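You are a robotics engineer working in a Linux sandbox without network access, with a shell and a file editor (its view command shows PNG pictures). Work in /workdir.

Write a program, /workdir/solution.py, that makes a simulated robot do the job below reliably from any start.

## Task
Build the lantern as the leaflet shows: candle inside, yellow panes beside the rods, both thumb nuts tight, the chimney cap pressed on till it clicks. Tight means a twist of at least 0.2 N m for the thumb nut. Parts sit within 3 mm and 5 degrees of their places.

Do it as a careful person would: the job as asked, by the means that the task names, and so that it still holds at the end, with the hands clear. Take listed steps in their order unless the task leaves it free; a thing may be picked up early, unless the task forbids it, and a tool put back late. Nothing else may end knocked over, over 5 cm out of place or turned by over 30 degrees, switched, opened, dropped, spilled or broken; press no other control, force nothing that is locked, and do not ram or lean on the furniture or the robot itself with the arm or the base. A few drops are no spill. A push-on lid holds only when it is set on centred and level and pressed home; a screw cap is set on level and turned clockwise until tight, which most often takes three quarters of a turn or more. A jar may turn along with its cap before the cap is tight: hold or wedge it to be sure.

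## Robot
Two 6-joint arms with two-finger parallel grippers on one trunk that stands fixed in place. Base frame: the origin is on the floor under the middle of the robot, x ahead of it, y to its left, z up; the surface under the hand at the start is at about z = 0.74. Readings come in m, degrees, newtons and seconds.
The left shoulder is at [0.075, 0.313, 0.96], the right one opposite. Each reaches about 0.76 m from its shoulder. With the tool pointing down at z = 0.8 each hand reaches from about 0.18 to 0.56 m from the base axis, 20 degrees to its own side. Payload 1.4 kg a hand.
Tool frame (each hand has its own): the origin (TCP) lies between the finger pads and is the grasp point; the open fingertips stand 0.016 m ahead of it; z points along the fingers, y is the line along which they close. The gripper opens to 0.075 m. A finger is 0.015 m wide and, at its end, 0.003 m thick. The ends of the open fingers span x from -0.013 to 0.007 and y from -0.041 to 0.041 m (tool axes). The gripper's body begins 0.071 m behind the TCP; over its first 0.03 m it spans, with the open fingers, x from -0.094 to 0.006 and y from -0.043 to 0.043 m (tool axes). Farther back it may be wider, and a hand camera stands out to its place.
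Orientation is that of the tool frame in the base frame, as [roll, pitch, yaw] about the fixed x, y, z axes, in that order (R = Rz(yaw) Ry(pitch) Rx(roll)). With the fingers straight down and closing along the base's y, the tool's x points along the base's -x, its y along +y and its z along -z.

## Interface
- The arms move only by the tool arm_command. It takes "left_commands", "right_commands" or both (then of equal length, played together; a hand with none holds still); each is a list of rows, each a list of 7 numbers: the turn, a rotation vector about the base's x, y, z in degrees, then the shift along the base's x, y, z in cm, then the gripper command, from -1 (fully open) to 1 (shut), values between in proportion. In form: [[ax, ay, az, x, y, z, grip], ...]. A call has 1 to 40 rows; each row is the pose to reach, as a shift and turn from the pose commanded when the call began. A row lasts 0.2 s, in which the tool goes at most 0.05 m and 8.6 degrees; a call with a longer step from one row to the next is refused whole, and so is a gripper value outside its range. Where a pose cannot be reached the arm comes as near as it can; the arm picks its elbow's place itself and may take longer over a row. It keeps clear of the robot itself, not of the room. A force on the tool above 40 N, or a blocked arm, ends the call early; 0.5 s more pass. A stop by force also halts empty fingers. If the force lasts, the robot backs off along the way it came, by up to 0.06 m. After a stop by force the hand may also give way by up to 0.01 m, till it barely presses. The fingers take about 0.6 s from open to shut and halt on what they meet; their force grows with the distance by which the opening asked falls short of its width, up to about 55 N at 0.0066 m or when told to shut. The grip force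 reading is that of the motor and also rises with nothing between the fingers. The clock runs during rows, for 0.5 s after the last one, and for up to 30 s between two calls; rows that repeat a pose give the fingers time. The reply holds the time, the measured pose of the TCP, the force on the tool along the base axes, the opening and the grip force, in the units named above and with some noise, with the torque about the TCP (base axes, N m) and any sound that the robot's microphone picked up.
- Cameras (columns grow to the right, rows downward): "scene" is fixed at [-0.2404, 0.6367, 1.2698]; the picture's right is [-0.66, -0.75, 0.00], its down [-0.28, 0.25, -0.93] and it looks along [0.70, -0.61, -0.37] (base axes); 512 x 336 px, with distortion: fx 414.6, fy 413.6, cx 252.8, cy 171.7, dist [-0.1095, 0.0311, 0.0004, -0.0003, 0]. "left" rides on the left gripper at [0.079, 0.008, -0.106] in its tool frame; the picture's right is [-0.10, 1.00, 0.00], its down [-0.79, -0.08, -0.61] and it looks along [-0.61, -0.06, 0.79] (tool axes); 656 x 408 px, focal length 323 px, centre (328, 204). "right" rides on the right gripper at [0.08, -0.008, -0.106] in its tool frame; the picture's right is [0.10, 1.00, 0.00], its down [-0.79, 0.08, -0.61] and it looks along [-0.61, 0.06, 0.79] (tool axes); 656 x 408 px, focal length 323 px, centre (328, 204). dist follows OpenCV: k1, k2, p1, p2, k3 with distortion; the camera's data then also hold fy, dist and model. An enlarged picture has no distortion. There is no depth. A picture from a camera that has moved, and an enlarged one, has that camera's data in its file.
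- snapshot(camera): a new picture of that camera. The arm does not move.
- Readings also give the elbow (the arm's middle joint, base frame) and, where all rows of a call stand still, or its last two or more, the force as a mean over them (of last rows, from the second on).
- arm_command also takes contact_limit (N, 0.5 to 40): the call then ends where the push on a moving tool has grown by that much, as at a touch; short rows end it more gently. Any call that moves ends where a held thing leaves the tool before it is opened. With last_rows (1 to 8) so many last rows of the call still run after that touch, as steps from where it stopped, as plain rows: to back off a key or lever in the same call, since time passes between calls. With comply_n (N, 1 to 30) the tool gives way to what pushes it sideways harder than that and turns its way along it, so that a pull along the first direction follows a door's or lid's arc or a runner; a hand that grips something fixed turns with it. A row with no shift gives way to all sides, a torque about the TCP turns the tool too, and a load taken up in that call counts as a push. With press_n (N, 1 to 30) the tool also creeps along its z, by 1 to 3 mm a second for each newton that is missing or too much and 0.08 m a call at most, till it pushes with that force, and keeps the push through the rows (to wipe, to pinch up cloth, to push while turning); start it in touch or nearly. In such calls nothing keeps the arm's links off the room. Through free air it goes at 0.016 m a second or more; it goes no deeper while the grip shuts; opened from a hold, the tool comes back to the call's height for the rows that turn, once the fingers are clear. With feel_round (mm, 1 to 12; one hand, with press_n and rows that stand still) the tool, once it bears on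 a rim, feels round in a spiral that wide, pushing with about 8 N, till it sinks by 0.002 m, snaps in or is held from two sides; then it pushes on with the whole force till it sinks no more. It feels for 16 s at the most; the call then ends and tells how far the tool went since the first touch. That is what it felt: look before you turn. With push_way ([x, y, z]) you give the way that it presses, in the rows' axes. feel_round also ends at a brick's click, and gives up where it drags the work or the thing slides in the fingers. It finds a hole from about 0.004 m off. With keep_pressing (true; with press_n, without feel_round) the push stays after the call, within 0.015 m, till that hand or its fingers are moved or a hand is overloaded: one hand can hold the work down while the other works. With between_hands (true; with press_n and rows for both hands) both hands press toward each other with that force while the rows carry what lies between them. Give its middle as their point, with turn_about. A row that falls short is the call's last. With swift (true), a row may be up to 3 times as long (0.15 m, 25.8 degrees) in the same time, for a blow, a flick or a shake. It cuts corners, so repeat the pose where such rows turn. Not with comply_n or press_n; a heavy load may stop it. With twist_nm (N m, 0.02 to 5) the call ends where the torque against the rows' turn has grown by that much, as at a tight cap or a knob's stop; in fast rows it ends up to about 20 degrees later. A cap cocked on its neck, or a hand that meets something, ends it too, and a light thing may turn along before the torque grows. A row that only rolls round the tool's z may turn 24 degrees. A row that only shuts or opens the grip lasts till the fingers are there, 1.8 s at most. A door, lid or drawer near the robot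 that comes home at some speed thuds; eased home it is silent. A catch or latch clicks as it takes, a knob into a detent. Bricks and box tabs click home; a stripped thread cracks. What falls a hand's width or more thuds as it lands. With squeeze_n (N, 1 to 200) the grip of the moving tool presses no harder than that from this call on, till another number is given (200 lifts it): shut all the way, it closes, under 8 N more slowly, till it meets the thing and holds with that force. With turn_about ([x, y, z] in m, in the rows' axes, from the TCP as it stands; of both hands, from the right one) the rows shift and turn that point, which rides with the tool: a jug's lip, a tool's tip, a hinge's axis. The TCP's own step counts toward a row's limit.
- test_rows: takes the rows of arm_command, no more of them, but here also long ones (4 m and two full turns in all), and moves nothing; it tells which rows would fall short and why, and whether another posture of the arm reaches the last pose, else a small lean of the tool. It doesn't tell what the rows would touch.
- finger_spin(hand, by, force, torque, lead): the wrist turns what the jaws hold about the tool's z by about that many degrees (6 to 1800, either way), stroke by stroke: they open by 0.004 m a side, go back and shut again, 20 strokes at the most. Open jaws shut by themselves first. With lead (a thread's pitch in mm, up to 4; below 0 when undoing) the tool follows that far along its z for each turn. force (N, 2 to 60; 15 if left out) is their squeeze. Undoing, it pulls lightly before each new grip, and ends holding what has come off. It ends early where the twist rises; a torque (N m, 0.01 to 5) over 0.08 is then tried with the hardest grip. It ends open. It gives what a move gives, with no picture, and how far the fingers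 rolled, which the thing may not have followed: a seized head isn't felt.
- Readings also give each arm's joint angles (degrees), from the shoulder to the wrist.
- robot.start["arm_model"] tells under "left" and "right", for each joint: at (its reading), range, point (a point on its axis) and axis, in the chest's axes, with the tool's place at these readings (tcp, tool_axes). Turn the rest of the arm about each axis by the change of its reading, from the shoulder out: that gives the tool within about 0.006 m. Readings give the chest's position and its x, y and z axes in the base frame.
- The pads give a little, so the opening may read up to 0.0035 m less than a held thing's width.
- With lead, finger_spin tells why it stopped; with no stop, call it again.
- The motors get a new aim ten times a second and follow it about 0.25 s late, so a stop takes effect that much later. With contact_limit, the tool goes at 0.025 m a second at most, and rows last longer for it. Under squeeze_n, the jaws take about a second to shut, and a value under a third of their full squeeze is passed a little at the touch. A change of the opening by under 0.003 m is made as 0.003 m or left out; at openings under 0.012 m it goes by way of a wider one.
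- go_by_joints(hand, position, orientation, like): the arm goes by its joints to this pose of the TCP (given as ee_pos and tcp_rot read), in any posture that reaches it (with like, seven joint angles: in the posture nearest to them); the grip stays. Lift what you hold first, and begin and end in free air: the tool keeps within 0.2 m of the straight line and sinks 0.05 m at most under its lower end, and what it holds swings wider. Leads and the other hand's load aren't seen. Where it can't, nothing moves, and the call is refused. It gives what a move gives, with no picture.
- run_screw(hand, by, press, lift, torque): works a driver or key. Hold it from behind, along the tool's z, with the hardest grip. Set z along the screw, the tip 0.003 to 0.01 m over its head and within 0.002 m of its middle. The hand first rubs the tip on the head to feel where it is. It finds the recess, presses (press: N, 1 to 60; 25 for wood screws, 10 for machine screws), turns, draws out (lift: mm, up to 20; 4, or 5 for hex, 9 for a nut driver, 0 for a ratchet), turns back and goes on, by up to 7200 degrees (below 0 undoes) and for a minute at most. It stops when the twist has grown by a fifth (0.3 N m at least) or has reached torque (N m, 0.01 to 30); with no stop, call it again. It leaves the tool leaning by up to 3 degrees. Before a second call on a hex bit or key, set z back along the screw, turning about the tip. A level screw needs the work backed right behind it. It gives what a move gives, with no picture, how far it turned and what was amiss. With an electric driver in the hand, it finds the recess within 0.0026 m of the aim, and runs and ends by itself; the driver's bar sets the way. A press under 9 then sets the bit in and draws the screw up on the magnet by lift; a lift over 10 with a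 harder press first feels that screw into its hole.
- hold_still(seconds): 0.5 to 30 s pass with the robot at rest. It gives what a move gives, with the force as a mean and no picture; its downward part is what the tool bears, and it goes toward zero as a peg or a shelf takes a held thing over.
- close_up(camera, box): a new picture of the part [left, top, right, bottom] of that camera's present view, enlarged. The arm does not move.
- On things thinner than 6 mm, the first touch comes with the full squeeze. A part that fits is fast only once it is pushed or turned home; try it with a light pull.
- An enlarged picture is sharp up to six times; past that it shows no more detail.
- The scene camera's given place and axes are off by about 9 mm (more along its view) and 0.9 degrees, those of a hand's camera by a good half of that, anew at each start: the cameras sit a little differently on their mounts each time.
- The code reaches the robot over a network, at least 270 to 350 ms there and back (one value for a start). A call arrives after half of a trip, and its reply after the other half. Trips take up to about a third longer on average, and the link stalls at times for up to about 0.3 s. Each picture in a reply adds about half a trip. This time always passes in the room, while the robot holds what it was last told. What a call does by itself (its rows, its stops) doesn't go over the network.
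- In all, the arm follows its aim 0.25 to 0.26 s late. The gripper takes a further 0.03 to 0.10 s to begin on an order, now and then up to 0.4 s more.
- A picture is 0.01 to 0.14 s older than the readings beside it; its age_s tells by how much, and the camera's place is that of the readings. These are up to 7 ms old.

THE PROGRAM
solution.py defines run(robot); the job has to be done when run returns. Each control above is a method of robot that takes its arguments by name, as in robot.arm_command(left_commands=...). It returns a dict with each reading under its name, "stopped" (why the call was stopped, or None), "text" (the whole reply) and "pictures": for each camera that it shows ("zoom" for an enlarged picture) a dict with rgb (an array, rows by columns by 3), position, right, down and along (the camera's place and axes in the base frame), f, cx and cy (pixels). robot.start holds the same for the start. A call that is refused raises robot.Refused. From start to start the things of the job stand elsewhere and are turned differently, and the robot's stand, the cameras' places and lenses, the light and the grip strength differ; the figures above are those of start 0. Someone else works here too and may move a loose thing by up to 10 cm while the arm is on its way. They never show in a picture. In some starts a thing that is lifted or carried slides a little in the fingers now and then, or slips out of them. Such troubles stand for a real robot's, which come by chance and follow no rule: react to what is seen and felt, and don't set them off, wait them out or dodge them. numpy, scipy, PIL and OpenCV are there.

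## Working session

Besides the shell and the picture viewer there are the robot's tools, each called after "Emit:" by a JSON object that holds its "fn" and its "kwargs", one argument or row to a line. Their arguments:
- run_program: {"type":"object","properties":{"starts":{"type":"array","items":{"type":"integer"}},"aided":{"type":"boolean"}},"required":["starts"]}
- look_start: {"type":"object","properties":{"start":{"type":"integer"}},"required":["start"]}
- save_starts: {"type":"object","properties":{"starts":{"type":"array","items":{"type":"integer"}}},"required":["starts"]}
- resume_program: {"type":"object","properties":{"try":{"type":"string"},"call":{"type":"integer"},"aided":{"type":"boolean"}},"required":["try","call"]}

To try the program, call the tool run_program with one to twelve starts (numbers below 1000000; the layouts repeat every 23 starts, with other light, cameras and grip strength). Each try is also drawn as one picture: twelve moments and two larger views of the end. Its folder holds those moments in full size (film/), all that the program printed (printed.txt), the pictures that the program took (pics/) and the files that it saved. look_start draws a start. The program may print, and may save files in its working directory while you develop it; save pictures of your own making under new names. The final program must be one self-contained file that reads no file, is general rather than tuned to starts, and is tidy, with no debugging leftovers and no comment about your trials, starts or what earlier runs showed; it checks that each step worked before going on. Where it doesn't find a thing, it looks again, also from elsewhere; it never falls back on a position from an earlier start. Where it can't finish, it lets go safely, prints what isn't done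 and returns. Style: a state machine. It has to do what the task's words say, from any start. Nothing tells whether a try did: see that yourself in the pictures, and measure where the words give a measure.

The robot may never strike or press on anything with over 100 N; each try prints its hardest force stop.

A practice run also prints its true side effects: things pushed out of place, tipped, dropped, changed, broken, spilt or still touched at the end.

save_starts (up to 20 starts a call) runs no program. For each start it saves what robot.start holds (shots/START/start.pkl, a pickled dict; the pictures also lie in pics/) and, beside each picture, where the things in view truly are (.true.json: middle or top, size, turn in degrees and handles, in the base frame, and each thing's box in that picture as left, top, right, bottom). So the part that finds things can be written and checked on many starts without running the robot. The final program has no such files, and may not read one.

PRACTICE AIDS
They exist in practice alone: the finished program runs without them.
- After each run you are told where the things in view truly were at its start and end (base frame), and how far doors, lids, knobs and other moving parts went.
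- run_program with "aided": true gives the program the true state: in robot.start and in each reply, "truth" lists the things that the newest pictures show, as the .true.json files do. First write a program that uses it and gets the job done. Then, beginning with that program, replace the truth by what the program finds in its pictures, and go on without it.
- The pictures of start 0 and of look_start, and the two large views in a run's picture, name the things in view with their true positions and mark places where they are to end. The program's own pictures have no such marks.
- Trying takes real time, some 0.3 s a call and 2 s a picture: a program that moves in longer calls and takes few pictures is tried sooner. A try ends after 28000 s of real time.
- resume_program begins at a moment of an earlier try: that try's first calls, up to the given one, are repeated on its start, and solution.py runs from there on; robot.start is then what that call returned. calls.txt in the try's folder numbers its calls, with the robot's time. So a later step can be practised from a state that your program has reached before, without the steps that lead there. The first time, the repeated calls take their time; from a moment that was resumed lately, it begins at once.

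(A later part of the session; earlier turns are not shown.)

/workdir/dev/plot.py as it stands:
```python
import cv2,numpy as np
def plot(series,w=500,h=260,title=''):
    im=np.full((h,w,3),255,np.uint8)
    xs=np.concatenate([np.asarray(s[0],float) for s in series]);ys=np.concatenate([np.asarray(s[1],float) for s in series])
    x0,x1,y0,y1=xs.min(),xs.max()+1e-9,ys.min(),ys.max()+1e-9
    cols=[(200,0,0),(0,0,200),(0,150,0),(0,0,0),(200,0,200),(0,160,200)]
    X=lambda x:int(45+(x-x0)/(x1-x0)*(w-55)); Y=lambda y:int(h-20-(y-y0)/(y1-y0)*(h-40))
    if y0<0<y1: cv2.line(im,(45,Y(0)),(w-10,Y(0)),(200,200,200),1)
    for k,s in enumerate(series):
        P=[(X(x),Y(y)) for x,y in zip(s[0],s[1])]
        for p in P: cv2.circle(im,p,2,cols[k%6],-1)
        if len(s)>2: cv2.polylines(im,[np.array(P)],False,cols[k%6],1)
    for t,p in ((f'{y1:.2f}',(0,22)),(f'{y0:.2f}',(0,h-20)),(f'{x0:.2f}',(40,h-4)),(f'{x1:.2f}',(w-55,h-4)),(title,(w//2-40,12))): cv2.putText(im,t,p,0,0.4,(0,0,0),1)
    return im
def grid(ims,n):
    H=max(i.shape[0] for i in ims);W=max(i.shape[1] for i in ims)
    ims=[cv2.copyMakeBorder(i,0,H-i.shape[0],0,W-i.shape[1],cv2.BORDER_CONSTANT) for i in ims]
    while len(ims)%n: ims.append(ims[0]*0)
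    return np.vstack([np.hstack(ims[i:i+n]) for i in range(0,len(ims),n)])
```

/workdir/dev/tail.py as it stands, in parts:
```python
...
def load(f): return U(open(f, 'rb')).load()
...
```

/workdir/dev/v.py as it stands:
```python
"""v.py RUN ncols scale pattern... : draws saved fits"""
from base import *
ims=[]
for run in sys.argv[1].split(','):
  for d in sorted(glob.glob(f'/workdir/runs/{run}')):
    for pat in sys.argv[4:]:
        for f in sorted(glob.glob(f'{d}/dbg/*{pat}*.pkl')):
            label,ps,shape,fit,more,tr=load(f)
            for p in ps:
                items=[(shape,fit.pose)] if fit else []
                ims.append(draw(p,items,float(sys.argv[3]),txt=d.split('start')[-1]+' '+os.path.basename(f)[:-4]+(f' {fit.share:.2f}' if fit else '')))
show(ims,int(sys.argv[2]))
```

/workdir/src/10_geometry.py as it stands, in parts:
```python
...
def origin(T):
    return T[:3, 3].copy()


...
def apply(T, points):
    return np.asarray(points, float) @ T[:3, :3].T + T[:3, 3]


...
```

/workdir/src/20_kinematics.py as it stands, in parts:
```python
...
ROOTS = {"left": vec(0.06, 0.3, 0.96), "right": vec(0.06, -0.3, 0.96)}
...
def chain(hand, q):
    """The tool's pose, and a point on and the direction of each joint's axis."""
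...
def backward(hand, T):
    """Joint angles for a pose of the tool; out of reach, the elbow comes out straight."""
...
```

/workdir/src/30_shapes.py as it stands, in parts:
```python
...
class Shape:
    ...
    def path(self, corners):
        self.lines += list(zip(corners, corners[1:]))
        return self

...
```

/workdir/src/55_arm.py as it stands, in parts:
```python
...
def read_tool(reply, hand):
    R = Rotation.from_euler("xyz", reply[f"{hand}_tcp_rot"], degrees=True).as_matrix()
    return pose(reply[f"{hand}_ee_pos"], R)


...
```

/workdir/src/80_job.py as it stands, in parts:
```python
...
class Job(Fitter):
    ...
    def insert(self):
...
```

```bash
cd /workdir && ls runs | tail -5; cat dev/tail.py; d=$(ls -d runs/024_start2); W=330 ./s 024_start2 'fetch nut' | head -70
```

```text
022_start0
023_start0
023_start2
024_start0
024_start2


# ---------------------------------------------------------------- development only
import pickle, os, json, time, sys, io
np.set_printoptions(precision=4, suppress=True, linewidth=200)
CONFIG = json.load(open('/workdir/dev/config.json'))
DEV = {}

class Wrap:
    def __init__(s, r):
        s.r, s.start, s.calls, s.Refused, s.truth, s.last = r, r.start, 0, r.Refused, r.start.get('truth'), r.start
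        s.t = r.start.get('t', 0)
    def __getattr__(s, name):
        if name.startswith('__'): raise AttributeError(name)
        def call(**kw):
            s.calls += 1
            rep = getattr(s.r, name)(**kw)
            if 't' in rep: s.t = rep['t']; s.last = rep
            if rep.get('truth'): s.truth = rep['truth']
            with open('replies.txt', 'a') as f:
                f.write(f"#{s.calls} {name} " + str({k: (len(v) if k.endswith('commands') else v) for k, v in kw.items()}) + ' ' + ' | '.join(
                    l for l in rep['text'].split('\n') if not any(w in l for w in ('elbow', 'chest', 'allow a turn'))) [:900] + '\n')
            return rep
        return call

class Quiet(tuple):
    def __str__(s): return ""

def fmt(v):
    if isinstance(v, np.ndarray) and v.shape == (4, 4): return f"[{(origin(v)*1e3).round(1)} yaw {yaw_of(v):.1f} lean {lean_of(v):.1f}]"
    if isinstance(v, np.ndarray) and v.shape == (6,): return str((v * [1e3, 1e3, 1e3, 1, 1, 1]).round(2))
    if isinstance(v, float): return f"{v:.4g}"
    return str(v)

def say(*a):
    r = DEV['robot']
    with open('trace.txt', 'a') as f: f.write(f"{r.calls} t{r.t:.0f} " + ' '.join(fmt(v) for v in a) + '\n')

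class P(pickle.Pickler):
    def persistent_id(s, o):
        if isinstance(o, Wrap): return 'robot'
        if isinstance(o, Kind): return 'kind:' + o.name
        if isinstance(o, (Shape, type)) or (callable(o) and getattr(o, '__module__', None) == __name__ and not hasattr(o, '__self__')):
            for k, v in globals().items():
                if v is o: return 'g:' + k
        return None
class U(pickle.Unpickler):
    def persistent_load(s, k):
        return DEV.get('robot') if k == 'robot' else KINDS[k[5:]] if k.startswith('kind:') else globals()[k[2:]]
def dump(o, f):
    with open(f, 'wb') as h: P(h).dump(o)
def load(f): return U(open(f, 'rb')).load()
Picture.__getstate__ = lambda s: dict(data=dict(rgb=cv2.imencode('.png', s.rgb)[1], f=s.f, cx=s.centre[0] + .5, cy=s.centre[1] + .5), place=s.place, slack=s.slack,
                                      blockers=s.blockers, clear=cv2.imencode('.png', s.clear)[1], tag=getattr(s, 'tag', None))
def _set(s, d):
    d['data']['rgb'] = cv2.imdecode(d['data']['rgb'], 1); s.__init__(d['data'], d['place'], d['slack'])
    s.blockers, s.clear, s.tag = d['blockers'], cv2.imdecode(d['clear'], 0), d['tag']
Picture.__setstate__ = _set
Shape.__getstate__ = lambda s: {k: getattr(s, k) for k in ('lines', 'circles', 'cones', 'solids', 'smooth')}
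Shape.smooth = False

def note(label, pictures, shape, fit, *more):
    if 'robot' not in DEV: return
    n = DEV['robot'].calls
    say(label, *((f"share {fit.share:.2f} n {fit.count}", fit.pose) if fit else ('none',)), *more)
    os.makedirs('dbg', exist_ok=True)
    dump((label, pictures, shape, fit, more, DEV['robot'].truth), f"dbg/{n:03d}_{label.replace(' ', '_')}.pkl")

def checkpoint(job, name):
    os.makedirs('ck', exist_ok=True)
    dump(job, f"ck/{DEV['robot'].calls}.pkl"); say('=====', name)

def truth(name): return [t for t in DEV['robot'].truth or [] if name in t['name']]
## /workdir/runs/024_start2
339 t768 ===== fetch nut
341 t783 refresh nut share 0.93 n 141 [[491.7 -285.3 750.1] yaw -0.0 lean 0.4] [-1.55 0.83 -0.62 -0.06 -0.15 0.01]
344 t790 shut 0.02 [-0.22 0.42 0.64 0.07 0.06 0.04]
349 t808 observe nut share 0.96 n 68 [[300.8 56. 897.5] yaw 105.8 lean 0.4] [0.91 0.71 -0.1 0.36 -0.41 -0. ] vs truth [-0.4 -0.6 0.1] tilt 1 
350 t813 poised [-0.63 -0.77 -2.39]
351 t816 poised [-0.11 0.06 0.28]
353 t816 observe nut share 0.93 n 68 [[300.8 57.3 890.4] yaw 106.2 lean 0.3] [0.5 0.41 -0.08 0.16 -0.25 0. ] vs truth [-0.5 -0.3 -0. ] tilt 0 
354 t830 poised [0.94 0.77 0.47]
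355 t833 poised [-0.06 -0.80 0.35]
356 t836 poised [-0.83 -0.07 -0.83]
357 t838 set on [-0.41 0.96 5.72] [0.09, -0.68, -0.55, 0.67, -0.01, -0.15]
359 t838 observe nut share 0.95 n 66 [[301.4 57. 879.6] yaw 105.9 lean 0.2] [-0.28 -0.21 0.45 0.04 0.12 -0. ] vs truth [0. 0.3 -0.9] tilt 0 
359 t838 ===== tighten 
360 t884 spin [4.19 -5.26 -0.32] [52.1, 29.4, 86.2, 59.6, 0.3, -117.6] the arm has no room for the strokes ['t: 884.2', 'fingers rolled: 173.0', 'strokes: 5', 'stopped: the arm has no room for the strokes'] [-0.14, 0.03, -0.02]
361 t884 anchor share 0.78 n 886 [[280.3 -20.1 740.6] yaw 75.7 lean 0.2] [0.02 1.08 0.6 0.05 0.19 -0.22] 
362 t884 observe nut share 0.98 n 77 [[302.3 56.8 876. ] yaw -92.1 lean 0.2] [-4.16 -2.79 4.62 -0.27 0.68 -0. ] vs truth [1. 0.5 -3.5] tilt 0 
363 t922 spin [1.59 -2.77 1.67] [51.6, 28.6, 87.9, 58.2, 0.9, -117.9] the arm has no room for the strokes ['t: 922.1', 'fingers rolled: 3.0', 'strokes: 3', 'stopped: the arm has no room for the strokes'] [-0.02, -0.07, -0.02]
365 t922 observe nut share 0.96 n 82 [[300.8 58.3 878.8] yaw -92.6 lean 0.9] [-3.8 -2.26 3.69 -0.19 0.39 -0. ] vs truth [-0.5 1.9 -0.6] tilt 0 
366 t958 spin [0.03 -0.87 5.37] [51.1, 28.6, 87.9, 58.6, 1.4, -117.5] the arm has no room for the strokes ['t: 958.1', 'fingers rolled: 3.0', 'strokes: 3', 'stopped: the arm has no room for the strokes'] [-0.09, -0.05, -0.01]
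367 t958 anchor share 0.79 n 887 [[280.6 -20.5 740.8] yaw 75.6 lean 0.1] [0.08 0.72 0.75 -0.09 -0.11 -0.2 ] 
368 t958 anchor share 0.79 n 580 [[281.8 -21. 740.1] yaw 75.6 lean 0.2] [-0.18 -0.6 0.1 0.08 -0.21 -0.17] 
368 t958 observe nut share 0.97 n 90 [[300.6 58.5 879.1] yaw -92.8 lean 0.7] [-1.82 -0.97 0.23 0.28 -0.19 0. ] vs truth [-0.6 2.2 -0.4] tilt 0 
369 t999 spin [4.51 -8.47 4.90] [50.2, 27.9, 88.8, 58.7, 0.1, -117.3] the grip shut on nothing ['t: 999.0', 'fingers rolled: 2.0', 'strokes: 2', 'stopped: the grip shut on nothing'] [-0.03, 0.0, -0.03]
371 t999 anchor share 0.76 n 567 [[280.9 -20.3 739.9] yaw 75.5 lean 0.4] [0.32 0.4 -0.14 0.29 -0.29 -0.28] 
371 t999 observe nut share 0.96 n 132 [[302.8 54.7 876.9] yaw -93.5 lean 0.4] [-5.52 -3.52 -1.42 -0.27 0.04 -0. ] vs truth [1.5 -1.5 -2.6] tilt 0 
376 t1020 observe nut share 0.95 n 153 [[300.7 58.2 878.4] yaw 105.8 lean 0.4] [1.26 -0.17 5. 0.36 0.14 -0. ] vs truth [-0.3 2.1 -1. ] tilt 0 
376 t1020 TROUBLE leave the nut did not stay in its place
376 t1020 ===== recover 
376 t1020 ===== find 
376 t1020 ===== fetch nut
379 t1047 refresh nut share 0.93 n 145 [[300.8 57. 878.4] yaw 105.8 lean 0.3] [-1.15 0.22 -0. -0.07 -0.11 -0.01]
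382 t1054 shut 0.02 [0.19 0.02 0. -0.32 0.07 -0.02]
384 t1067 TROUBLE insert right hand out of reach, approached as far as the arm can
384 t1067 ===== recover 
385 t1068 ===== find 
386 t1072 TROUBLE insert right hand out of reach, approached as far as the arm can
386 t1072 ===== recover 
387 t1073 ===== find 
388 t1078 TROUBLE insert right hand out of reach, approached as far as the arm can
388 t1078 ===== recover 
389 t1079 ===== find 
390 t1083 TROUBLE insert right hand out of reach, approached as far as the arm can
390 t1083 ===== recover 
391 t1084 ===== find 
391 t1084 ===== find
```

```bash
cd /workdir && grep -E '^#(357|360|363|366|369|383|384|386|388) ' runs/024_start2/replies.txt | cut -c1-900; ls runs/024_start2/ runs/024_start2/dbg | tail -40; python3 dev/v.py 'runs/024_start2' 2 1 '359_observe*' '376_observe*'
```

```text
#357 arm_command {'right_commands': 8} t: 838.1 | left_ee_pos: [0.2258, 0.2221, 1.0014] | left_tcp_rot: [-119.3, 14.3, -174.7] | left_force: [0.8, 0.7, -0.1] | left_moment: [0.02, 0.03, 0.01] | left_opening: 0.0437 | left_gripper_force: 0.0 | left_joint angles: [-21.4, -13.1, 0.0, 129.3, 78.5, 29.4, -33.1] | right_ee_pos: [0.2869, 0.0722, 0.9064] | right_tcp_rot: [-174.8, 1.6, -47.4] | right_force: [3.6, 6.8, 6.4] | right_moment: [-0.21, 0.24, 0.01] | right_opening: 0.0234 | right_gripper_force: 30.3 | right_joint angles: [64.2, 36.3, 0.0, 73.3, 65.0, 90.4, -68.3]
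#360 finger_spin {'hand': 'right', 'by': 720, 'force': 20, 'torque': 0.35, 'lead': 1.0} t: 884.2 | left_ee_pos: [0.2257, 0.2221, 1.0014] | left_tcp_rot: [-119.3, 14.3, -174.6] | left_force: [-0.3, 0.8, 0.0] | left_moment: [0.03, -0.02, 0.0] | left_opening: 0.0437 | left_gripper_force: 0.1 | left_joint angles: [-21.4, -13.2, 0.0, 129.4, 78.5, 29.3, -33.1] | right_ee_pos: [0.2969, 0.069, 0.9009] | right_tcp_rot: [175.9, -2.5, 114.6] | right_force: [0.1, 1.8, -1.1] | right_moment: [-0.14, 0.03, -0.02] | right_opening: 0.0254 | right_gripper_force: 17.3 | right_joint angles: [52.1, 29.5, 0.0, 86.1, 59.7, 89.6, 117.6] | fingers rolled: 173.0 | strokes: 5 | stopped: the arm has no room for the strokes
#363 finger_spin {'hand': 'right', 'by': 720, 'force': 20, 'torque': 0.35, 'lead': 1.0} t: 922.1 | left_ee_pos: [0.2258, 0.2221, 1.0015] | left_tcp_rot: [-119.2, 14.3, -174.5] | left_force: [-0.8, 1.0, -0.6] | left_moment: [0.02, 0.0, -0.03] | left_opening: 0.0437 | left_gripper_force: 0.1 | left_joint angles: [-21.5, -13.2, 0.0, 129.4, 78.5, 29.3, -33.1] | right_ee_pos: [0.2977, 0.0668, 0.8999] | right_tcp_rot: [175.7, -3.3, 113.9] | right_force: [-0.9, 0.7, -0.3] | right_moment: [-0.02, -0.07, -0.02] | right_opening: 0.0246 | right_gripper_force: 18.4 | right_joint angles: [51.6, 28.5, 0.0, 87.9, 58.2, 89.1, 117.8] | fingers rolled: 3.0 | strokes: 3 | stopped: the arm has no room for the strokes
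#366 finger_spin {'hand': 'right', 'by': 720, 'force': 20, 'torque': 0.35, 'lead': 1.0} t: 958.1 | left_ee_pos: [0.2258, 0.222, 1.0016] | left_tcp_rot: [-119.2, 14.4, -174.5] | left_force: [0.3, 0.2, -0.4] | left_moment: [0.03, 0.04, -0.02] | left_opening: 0.0437 | left_gripper_force: 0.1 | left_joint angles: [-21.5, -13.2, 0.0, 129.4, 78.5, 29.3, -33.1] | right_ee_pos: [0.2985, 0.0644, 0.8998] | right_tcp_rot: [176.2, -3.5, 113.8] | right_force: [0.2, 2.0, 1.2] | right_moment: [-0.09, -0.05, -0.01] | right_opening: 0.0238 | right_gripper_force: 19.1 | right_joint angles: [51.1, 28.6, 0.0, 87.8, 58.6, 88.6, 117.4] | fingers rolled: 3.0 | strokes: 3 | stopped: the arm has no room for the strokes
#369 finger_spin {'hand': 'right', 'by': 720, 'force': 20, 'torque': 0.35, 'lead': 1.0} t: 999.0 | left_ee_pos: [0.2259, 0.2222, 1.0015] | left_tcp_rot: [-119.2, 14.5, -174.5] | left_force: [0.5, -0.2, -0.7] | left_mean force: [0.26, -0.23, -0.11] | left_moment: [0.01, 0.04, 0.02] | left_opening: 0.0437 | left_gripper_force: 0.0 | left_joint angles: [-21.6, -13.2, 0.0, 129.4, 78.5, 29.2, -33.2] | right_ee_pos: [0.304, 0.0547, 0.899] | right_tcp_rot: [176.0, -2.2, 113.0] | right_force: [-1.5, -0.9, 1.1] | right_mean force: [-1.28, -1.62, 0.66] | right_moment: [-0.03, 0.0, -0.03] | right_opening: 0.0 | right_gripper_force: 27.8 | right_joint angles: [50.2, 27.9, 0.0, 88.7, 58.8, 89.9, 117.3] | fingers rolled: 2.0 | strokes: 2 | stopped: the grip shut on nothing
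#383 arm_command {'left_commands': 1} t: 1055.5 | left_ee_pos: [0.2978, 0.0472, 0.8984] | left_tcp_rot: [-178.4, 2.5, 132.7] | left_force: [1.9, -1.9, 0.8] | left_moment: [0.07, 0.06, 0.03] | left_opening: 0.0234 | left_gripper_force: 30.1 | left_joint angles: [46.1, 25.8, 0.0, 91.1, 60.6, 88.3, -1.2] | right_ee_pos: [0.2876, -0.2983, 1.0449] | right_tcp_rot: [178.8, 24.0, 176.0] | right_force: [0.8, 0.7, 0.5] | right_moment: [0.05, 0.01, 0.02] | right_opening: 0.0371 | right_gripper_force: 0.0 | right_joint angles: [0.1, -20.2, 0.0, 106.8, 69.4, 90.5, 3.7]
#384 arm_command {'right_commands': 31} t: 1066.8 | left_ee_pos: [0.2977, 0.0472, 0.8984] | left_tcp_rot: [-178.3, 2.6, 132.7] | left_force: [2.0, -2.2, 0.5] | left_moment: [0.08, -0.01, -0.01] | left_opening: 0.0234 | left_gripper_force: 30.3 | left_joint angles: [46.1, 25.8, 0.0, 91.1, 60.5, 88.3, -1.2] | right_ee_pos: [0.1588, 0.0361, 1.0598] | right_tcp_rot: [171.7, 32.3, -170.5] | right_force: [0.0, -2.2, -1.4] | right_moment: [-0.07, 0.04, 0.05] | right_opening: 0.0371 | right_gripper_force: 0.0 | right_joint angles: [80.2, 4.4, 0.0, 83.6, 71.6, 116.8, 63.4] | right hand out of reach, approached as far as the arm can: row 31 (row 31: the arm would meet the other arm; short by 0.012 m and 1.0 degrees)
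#386 arm_command {'right_commands': 1} t: 1072.0 | left_ee_pos: [0.2977, 0.0472, 0.8984] | left_tcp_rot: [-178.3, 2.6, 132.7] | left_force: [1.9, -1.7, -0.2] | left_moment: [0.11, 0.03, 0.07] | left_opening: 0.0234 | left_gripper_force: 30.2 | left_joint angles: [46.1, 25.8, 0.0, 91.2, 60.5, 88.3, -1.2] | right_ee_pos: [0.1587, 0.0363, 1.06] | right_tcp_rot: [171.7, 32.3, -170.5] | right_force: [0.9, -2.1, -1.4] | right_moment: [0.0, 0.07, 0.02] | right_opening: 0.0371 | right_gripper_force: 0.0 | right_joint angles: [80.2, 4.4, 0.0, 83.6, 71.6, 116.8, 63.4] | right hand out of reach, approached as far as the arm can: row 1 (row 1: the arm would meet the other arm; short by 0.012 m and 2.0 degrees)
#388 arm_command {'right_commands': 1} t: 1077.8 | left_ee_pos: [0.2977, 0.0472, 0.8984] | left_tcp_rot: [-178.3, 2.6, 132.7] | left_force: [1.0, -2.2, 0.2] | left_moment: [0.13, 0.03, 0.04] | left_opening: 0.0234 | left_gripper_force: 30.2 | left_joint angles: [46.1, 25.8, 0.0, 91.2, 60.5, 88.3, -1.2] | right_ee_pos: [0.1587, 0.0364, 1.0601] | right_tcp_rot: [171.6, 32.3, -170.5] | right_force: [0.1, -2.1, -1.0] | right_moment: [-0.02, 0.04, 0.05] | right_opening: 0.0371 | right_gripper_force: 0.0 | right_joint angles: [80.2, 4.4, 0.0, 83.5, 71.6, 116.8, 63.4] | right hand out of reach, approached as far as the arm can: row 1 (row 1: the arm would meet the other arm; short by 0.011 m and 2.0 degrees)
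316_refresh_rack.pkl
318_refresh_roof.pkl
325_anchor.pkl
326_anchor.pkl
326_observe_roof.pkl
330_anchor.pkl
331_anchor.pkl
331_observe_roof.pkl
333_anchor.pkl
334_anchor.pkl
334_observe_roof.pkl
338_anchor.pkl
339_anchor.pkl
339_observe_roof.pkl
341_refresh_nut.pkl
348_anchor.pkl
349_anchor.pkl
349_observe_nut.pkl
352_anchor.pkl
353_anchor.pkl
353_observe_nut.pkl
358_anchor.pkl
359_anchor.pkl
359_observe_nut.pkl
361_anchor.pkl
362_anchor.pkl
362_observe_nut.pkl
364_anchor.pkl
365_anchor.pkl
365_observe_nut.pkl
367_anchor.pkl
368_anchor.pkl
368_observe_nut.pkl
370_anchor.pkl
371_anchor.pkl
371_observe_nut.pkl
375_anchor.pkl
376_anchor.pkl
376_observe_nut.pkl
379_refresh_nut.pklTraceback (most recent call last):
  File "/workdir/dev/v.py", line 12, in <module>
    show(ims,int(sys.argv[2]))
    ~~~~^^^^^^^^^^^^^^^^^^^^^^
  File "/workdir/dev/base.py", line 24, in show
    def show(ims,n,f='a'): cv2.imwrite(f'/workdir/tmp/{f}.png',grid(ims,n))
                                                               ~~~~^^^^^^^
  File "/workdir/dev/plot.py", line 16, in grid
    H=max(i.shape[0] for i in ims);W=max(i.shape[1] for i in ims)
ValueError: max() iterable argument is empty
```

View /workdir/tmp/a.png

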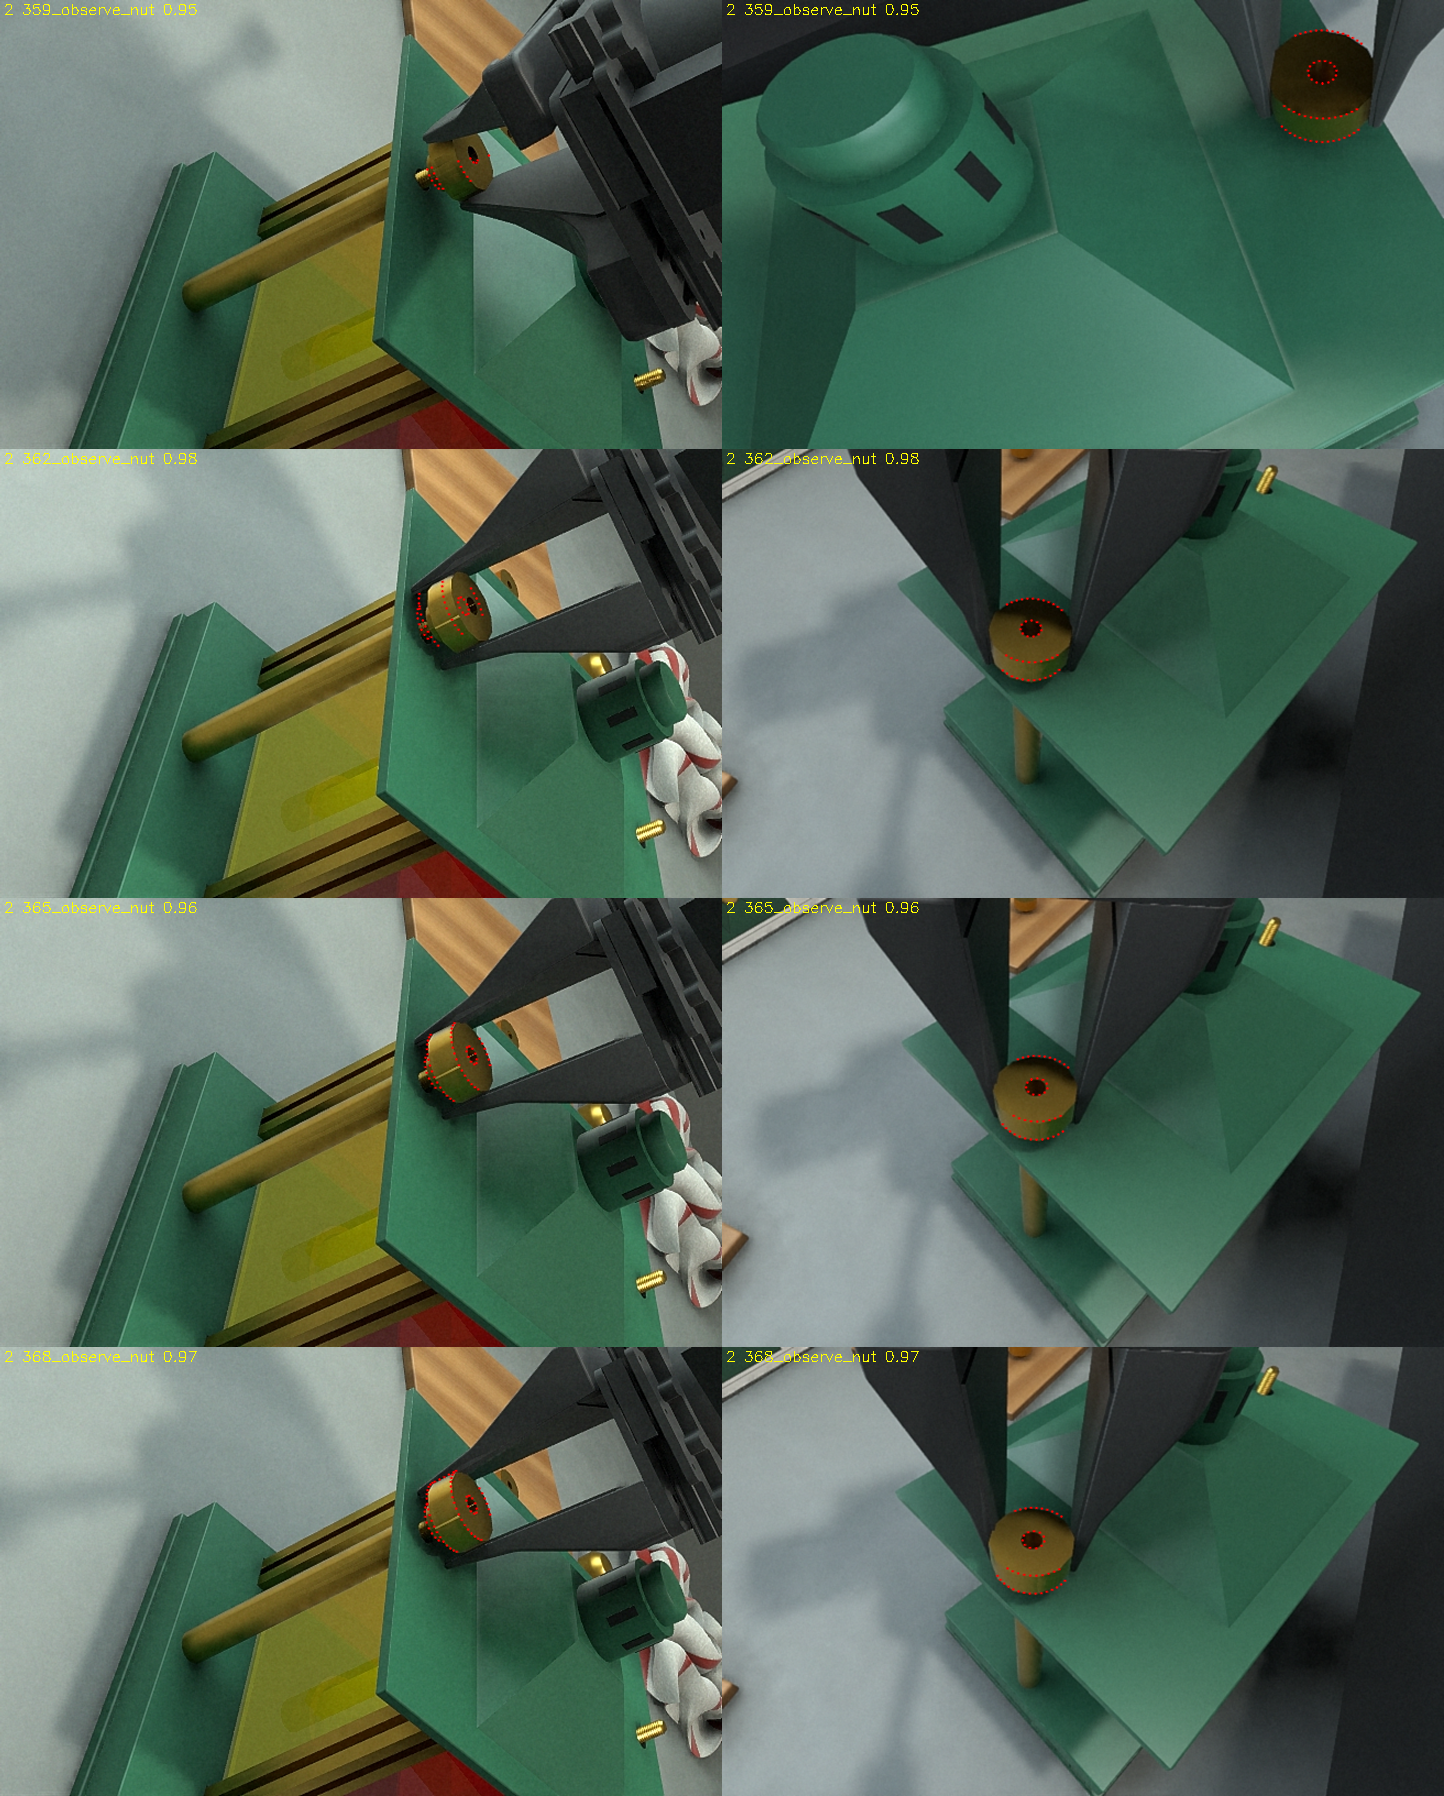

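```bash
cd /workdir && cat dev/base.py | head -40; cat dev/v.py; cat > dev/aa.py <<'E'
import sys,re,glob; sys.path.insert(0,'/workdir/dev')
from base import *
def links(h,q):
    T,p,_=chain(h,q)
    cam=apply(T,(0.09,0,-0.115)); body=apply(T,(-0.044,0,-0.08))
    return dict(upper=(p[1],p[2]),fore=(p[2],p[3]),wrist=(p[3],p[4]),body=(p[4],body),cam=(cam,cam),fing=(body,origin(T)))
def seg(a,b):
    A=np.linspace(*a,12);B=np.linspace(*b,12); return np.linalg.norm(A[:,None]-B,axis=2).min()
rows=[]
for f in sorted(glob.glob('/workdir/runs/02[0-4]*/replies.txt')):
    for l in open(f):
        if 'left_ee_pos' not in l or 'right_ee_pos' not in l: continue
        d={k:eval(v) for k,v in re.findall(r'(\w+_ee_pos|\w+_tcp_rot): (\[[^\]]*\])',l)}
        q={h:backward(h,read_tool(d,h)) for h in ROOTS}
        L,R=links('left',q['left']),links('right',q['right'])
        D={(a,b):seg(L[a],R[b]) for a in L for b in R}
        rows.append((f[14:24],l.split()[0],'other arm' in l,D,q))
for r in rows:
    if r[2]: print(r[0],r[1],[(k,round(v*1e3)) for k,v in sorted(r[3].items(),key=lambda e:e[1])[:6]],r[4]['left'].round(),r[4]['right'].round())
print()
for k in rows[0][3]:
    m=min((r for r in rows if not r[2]),key=lambda r:r[3][k])
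    if m[3][k]<.16: print(k,round(m[3][k]*1e3),m[0],m[1])
E
python3 dev/aa.py; python3 - <<'E'
import sys; sys.path.insert(0,'/workdir/dev')
from base import *
import glob
for n in (353,359,362,365,368,371,376):
    o=load(f'/workdir/runs/024_start2/dbg/{n}_observe_nut.pkl')
    print(n,[t for t in o[5] if 'nut' in t['name']][:2])
E
```

```text
import glob,pickle,json,sys,os,time
for _f in sorted(glob.glob('/workdir/src/*.py')): exec(compile(open(_f).read(),_f,'exec'))
sys.path.insert(0,'/workdir/dev')
from plot import plot,grid
np.set_printoptions(precision=4,suppress=True,linewidth=200)
def campose(p): return pose(p['position'],Rotation.from_matrix(np.c_[p['right'],p['down'],p['along']]).as_matrix())
def loadpic(run,k):
    f=glob.glob(f'/workdir/runs/{run}/pics/{k:03d}_*.png')[0]
    d=json.load(open(f[:-4]+'.json')); d['rgb']=cv2.imread(f)[:,:,::-1].copy(); return d
def pic(run,k,slack=.002):
    d=loadpic(run,k); return Picture(d,campose(d),slack)
def draw(pic,items,sc=1,flip=True,txt='',sp=5):
    im=cv2.resize(pic.rgb[:,:,::-1],None,fx=sc,fy=sc,interpolation=cv2.INTER_CUBIC if sc>=1 else cv2.INTER_AREA)
    cols=[(0,0,255),(255,0,255),(255,128,0),(255,255,255),(0,255,255)]
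    for i,it in enumerate(items):
        shape,T=it[:2]; P,W=facing_edges(pic,shape,T,sp/min(sc,1))
        U=pic.pixels(apply(T,P))
        for u in U[pic.shows(U)]: 
            v=(u+0.5)*sc-0.5
            cv2.circle(im,(int(round(v[0]*16)),int(round(v[1]*16))),10,cols[i%5],-1,cv2.LINE_AA,4)
    if flip: im=im[::-1,::-1].copy()
    cv2.putText(im,txt,(3,14),0,0.5,(0,255,255),1)
    return im
def show(ims,n,f='a'): cv2.imwrite(f'/workdir/tmp/{f}.png',grid(ims,n))
def bundle(make,params,views,fixed=(),reaches=(10,6,4,3,2),prior=None,psd=1.0):
    """views: list of [[(picture,key,offset)],T,blockers]; make(key,**params) (mm); fits parameters and poses"""
    names=[k for k in params if k not in fixed]; p0=dict(params)
    for reach in reaches:
        cache={}
        def shp(key,k=None,e=0):
            if (key,k,e) not in cache: cache[key,k,e]=make(key,**({**params,k:params[k]+e} if k else params))
            return cache[key,k,e]
        data=[]
        for vi,(pics,T,others) in enumerate(views):
            for pic,key in pics:
                sh=shp(key); eye=apply(inverse(T),pic.eye); sp=6*length(sh.middle-eye)/pic.f
                P,W=sh.samples(eye,sp); px,n=edge_pixels(pic,T,P,W)
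                keep=pic.shows(px)&~sh.hides(eye,2*P-eye if sh.smooth else P,-0.12e-3)&(np.abs((W*unit(P-eye)).sum(1))<.985)
                for o in others:
                    bk=inverse(o.pose); keep&=~o.shape.hides(apply(bk,pic.eye),apply(bk@T,P),o.margin)
"""v.py RUN ncols scale pattern... : draws saved fits"""
from base import *
ims=[]
for run in sys.argv[1].split(','):
  for d in sorted(glob.glob(f'/workdir/runs/{run}')):
    for pat in sys.argv[4:]:
        for f in sorted(glob.glob(f'{d}/dbg/*{pat}*.pkl')):
            label,ps,shape,fit,more,tr=load(f)
            for p in ps:
                items=[(shape,fit.pose)] if fit else []
                ims.append(draw(p,items,float(sys.argv[3]),txt=d.split('start')[-1]+' '+os.path.basename(f)[:-4]+(f' {fit.share:.2f}' if fit else '')))
show(ims,int(sys.argv[2]))
024_start0 #103 [(('fore', 'body'), 137), (('fore', 'fing'), 137), (('fore', 'wrist'), 156), (('wrist', 'body'), 174), (('wrist', 'fing'), 174), (('body', 'fing'), 180)] [-52.  42.  63.  65.  -5. -38.] [ 74.  -3. 100.  75. -23. -81.]
024_start0 #105 [(('fore', 'body'), 137), (('fore', 'fing'), 137), (('fore', 'wrist'), 155), (('wrist', 'body'), 174), (('wrist', 'fing'), 174), (('body', 'body'), 179)] [-52.  42.  63.  65.  -5. -38.] [ 74.  -3. 100.  75. -23. -81.]
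024_start0 #107 [(('fore', 'body'), 136), (('fore', 'fing'), 136), (('fore', 'wrist'), 154), (('wrist', 'body'), 173), (('wrist', 'fing'), 173), (('body', 'body'), 178)] [-52.  42.  62.  65.  -5. -38.] [ 74.  -3. 100.  75. -23. -81.]
024_start0 #109 [(('fore', 'body'), 133), (('fore', 'fing'), 134), (('fore', 'wrist'), 150), (('wrist', 'body'), 170), (('wrist', 'fing'), 170), (('body', 'body'), 174)] [-53.  42.  62.  65.  -5. -39.] [ 74.  -3. 100.  75. -23. -81.]
024_start0 #111 [(('fore', 'body'), 133), (('fore', 'fing'), 134), (('fore', 'wrist'), 149), (('wrist', 'body'), 169), (('wrist', 'fing'), 169), (('body', 'body'), 173)] [-53.  41.  62.  65.  -5. -39.] [ 74.  -3. 100.  75. -23. -81.]
024_start0 #113 [(('fore', 'body'), 131), (('fore', 'fing'), 132), (('fore', 'wrist'), 147), (('wrist', 'body'), 166), (('wrist', 'fing'), 166), (('body', 'body'), 170)] [-54.  41.  62.  65.  -5. -39.] [ 74.  -3. 100.  75. -23. -82.]
024_start2 #384 [(('fore', 'body'), 124), (('fore', 'fing'), 124), (('cam', 'fing'), 124), (('wrist', 'fing'), 168), (('body', 'fing'), 168), (('wrist', 'body'), 168)] [-46.  26.  91.  60.  -2.  -1.] [ 80.   4.  84.  72. -27. -63.]
024_start2 #386 [(('fore', 'body'), 124), (('fore', 'fing'), 124), (('cam', 'fing'), 124), (('wrist', 'fing'), 168), (('body', 'fing'), 168), (('wrist', 'body'), 168)] [-46.  26.  91.  60.  -2.  -1.] [ 80.   4.  84.  72. -27. -63.]
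024_start2 #388 [(('fore', 'body'), 124), (('fore', 'fing'), 124), (('cam', 'fing'), 124), (('wrist', 'fing'), 168), (('body', 'fing'), 168), (('wrist', 'body'), 168)] [-46.  26.  91.  60.  -2.  -1.] [ 80.   4.  84.  72. -27. -63.]
024_start2 #390 [(('fore', 'body'), 124), (('fore', 'fing'), 124), (('cam', 'fing'), 124), (('wrist', 'fing'), 168), (('body', 'fing'), 168), (('wrist', 'body'), 169)] [-46.  26.  91.  60.  -2.  -1.] [ 80.   4.  84.  72. -27. -63.]

('fore', 'wrist') 149 024_start0 #112
('fore', 'body') 124 024_start2 #391
('fore', 'fing') 124 024_start2 #391
('wrist', 'fing') 136 024_start2 #254
('body', 'fore') 146 024_start2 #329
('body', 'wrist') 143 024_start2 #328
('body', 'body') 147 024_start2 #70
('body', 'cam') 155 024_start2 #360
('body', 'fing') 115 024_start2 #277
('cam', 'fing') 124 024_start2 #389
('fing', 'fore') 145 024_start2 #336
('fing', 'wrist') 135 024_start2 #336
('fing', 'body') 126 024_start2 #328
('fing', 'cam') 86 024_start2 #360
('fing', 'fing') 112 024_start2 #271
353 [{'name': 'thumb nut', 'centre': [0.501, -0.243, 0.757], 'size': [0.026, 0.026, 0.015], 'yaw': 38.0, 'tilt': 0, 'foot_top_z': [0.75, 0.765]}, {'name': 'thumb nut', 'centre': [0.299, 0.057, 0.898], 'size': [0.026, 0.026, 0.015], 'yaw': -155.0, 'tilt': 0, 'foot_top_z': [0.891, 0.906]}]
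359 [{'name': 'thumb nut', 'centre': [0.501, -0.243, 0.757], 'size': [0.026, 0.026, 0.015], 'yaw': 38.0, 'tilt': 0, 'foot_top_z': [0.75, 0.765]}, {'name': 'thumb nut', 'centre': [0.299, 0.056, 0.888], 'size': [0.026, 0.026, 0.015], 'yaw': -155.0, 'tilt': 0, 'foot_top_z': [0.88, 0.895]}]
362 [{'name': 'thumb nut', 'centre': [0.501, -0.243, 0.757], 'size': [0.026, 0.026, 0.015], 'yaw': 38.0, 'tilt': 0, 'foot_top_z': [0.75, 0.765]}, {'name': 'thumb nut', 'centre': [0.299, 0.056, 0.887], 'size': [0.026, 0.026, 0.015], 'yaw': 33.0, 'tilt': 0, 'foot_top_z': [0.88, 0.895]}]
365 [{'name': 'thumb nut', 'centre': [0.501, -0.243, 0.757], 'size': [0.026, 0.026, 0.015], 'yaw': 38.0, 'tilt': 0, 'foot_top_z': [0.75, 0.765]}, {'name': 'thumb nut', 'centre': [0.299, 0.056, 0.887], 'size': [0.026, 0.026, 0.015], 'yaw': 37.0, 'tilt': 0, 'foot_top_z': [0.88, 0.895]}]
368 [{'name': 'thumb nut', 'centre': [0.501, -0.243, 0.757], 'size': [0.026, 0.026, 0.015], 'yaw': 38.0, 'tilt': 0, 'foot_top_z': [0.75, 0.765]}, {'name': 'thumb nut', 'centre': [0.299, 0.056, 0.887], 'size': [0.026, 0.026, 0.015], 'yaw': 38.0, 'tilt': 0, 'foot_top_z': [0.88, 0.895]}]
371 [{'name': 'thumb nut', 'centre': [0.501, -0.243, 0.757], 'size': [0.026, 0.026, 0.015], 'yaw': 38.0, 'tilt': 0, 'foot_top_z': [0.75, 0.765]}, {'name': 'thumb nut', 'centre': [0.299, 0.056, 0.887], 'size': [0.026, 0.026, 0.015], 'yaw': 28.0, 'tilt': 0, 'foot_top_z': [0.88, 0.895]}]
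376 [{'name': 'thumb nut', 'centre': [0.501, -0.243, 0.757], 'size': [0.026, 0.026, 0.015], 'yaw': 38.0, 'tilt': 0, 'foot_top_z': [0.75, 0.765]}, {'name': 'thumb nut', 'centre': [0.299, 0.056, 0.887], 'size': [0.026, 0.026, 0.015], 'yaw': 28.0, 'tilt': 0, 'foot_top_z': [0.88, 0.895]}]
```

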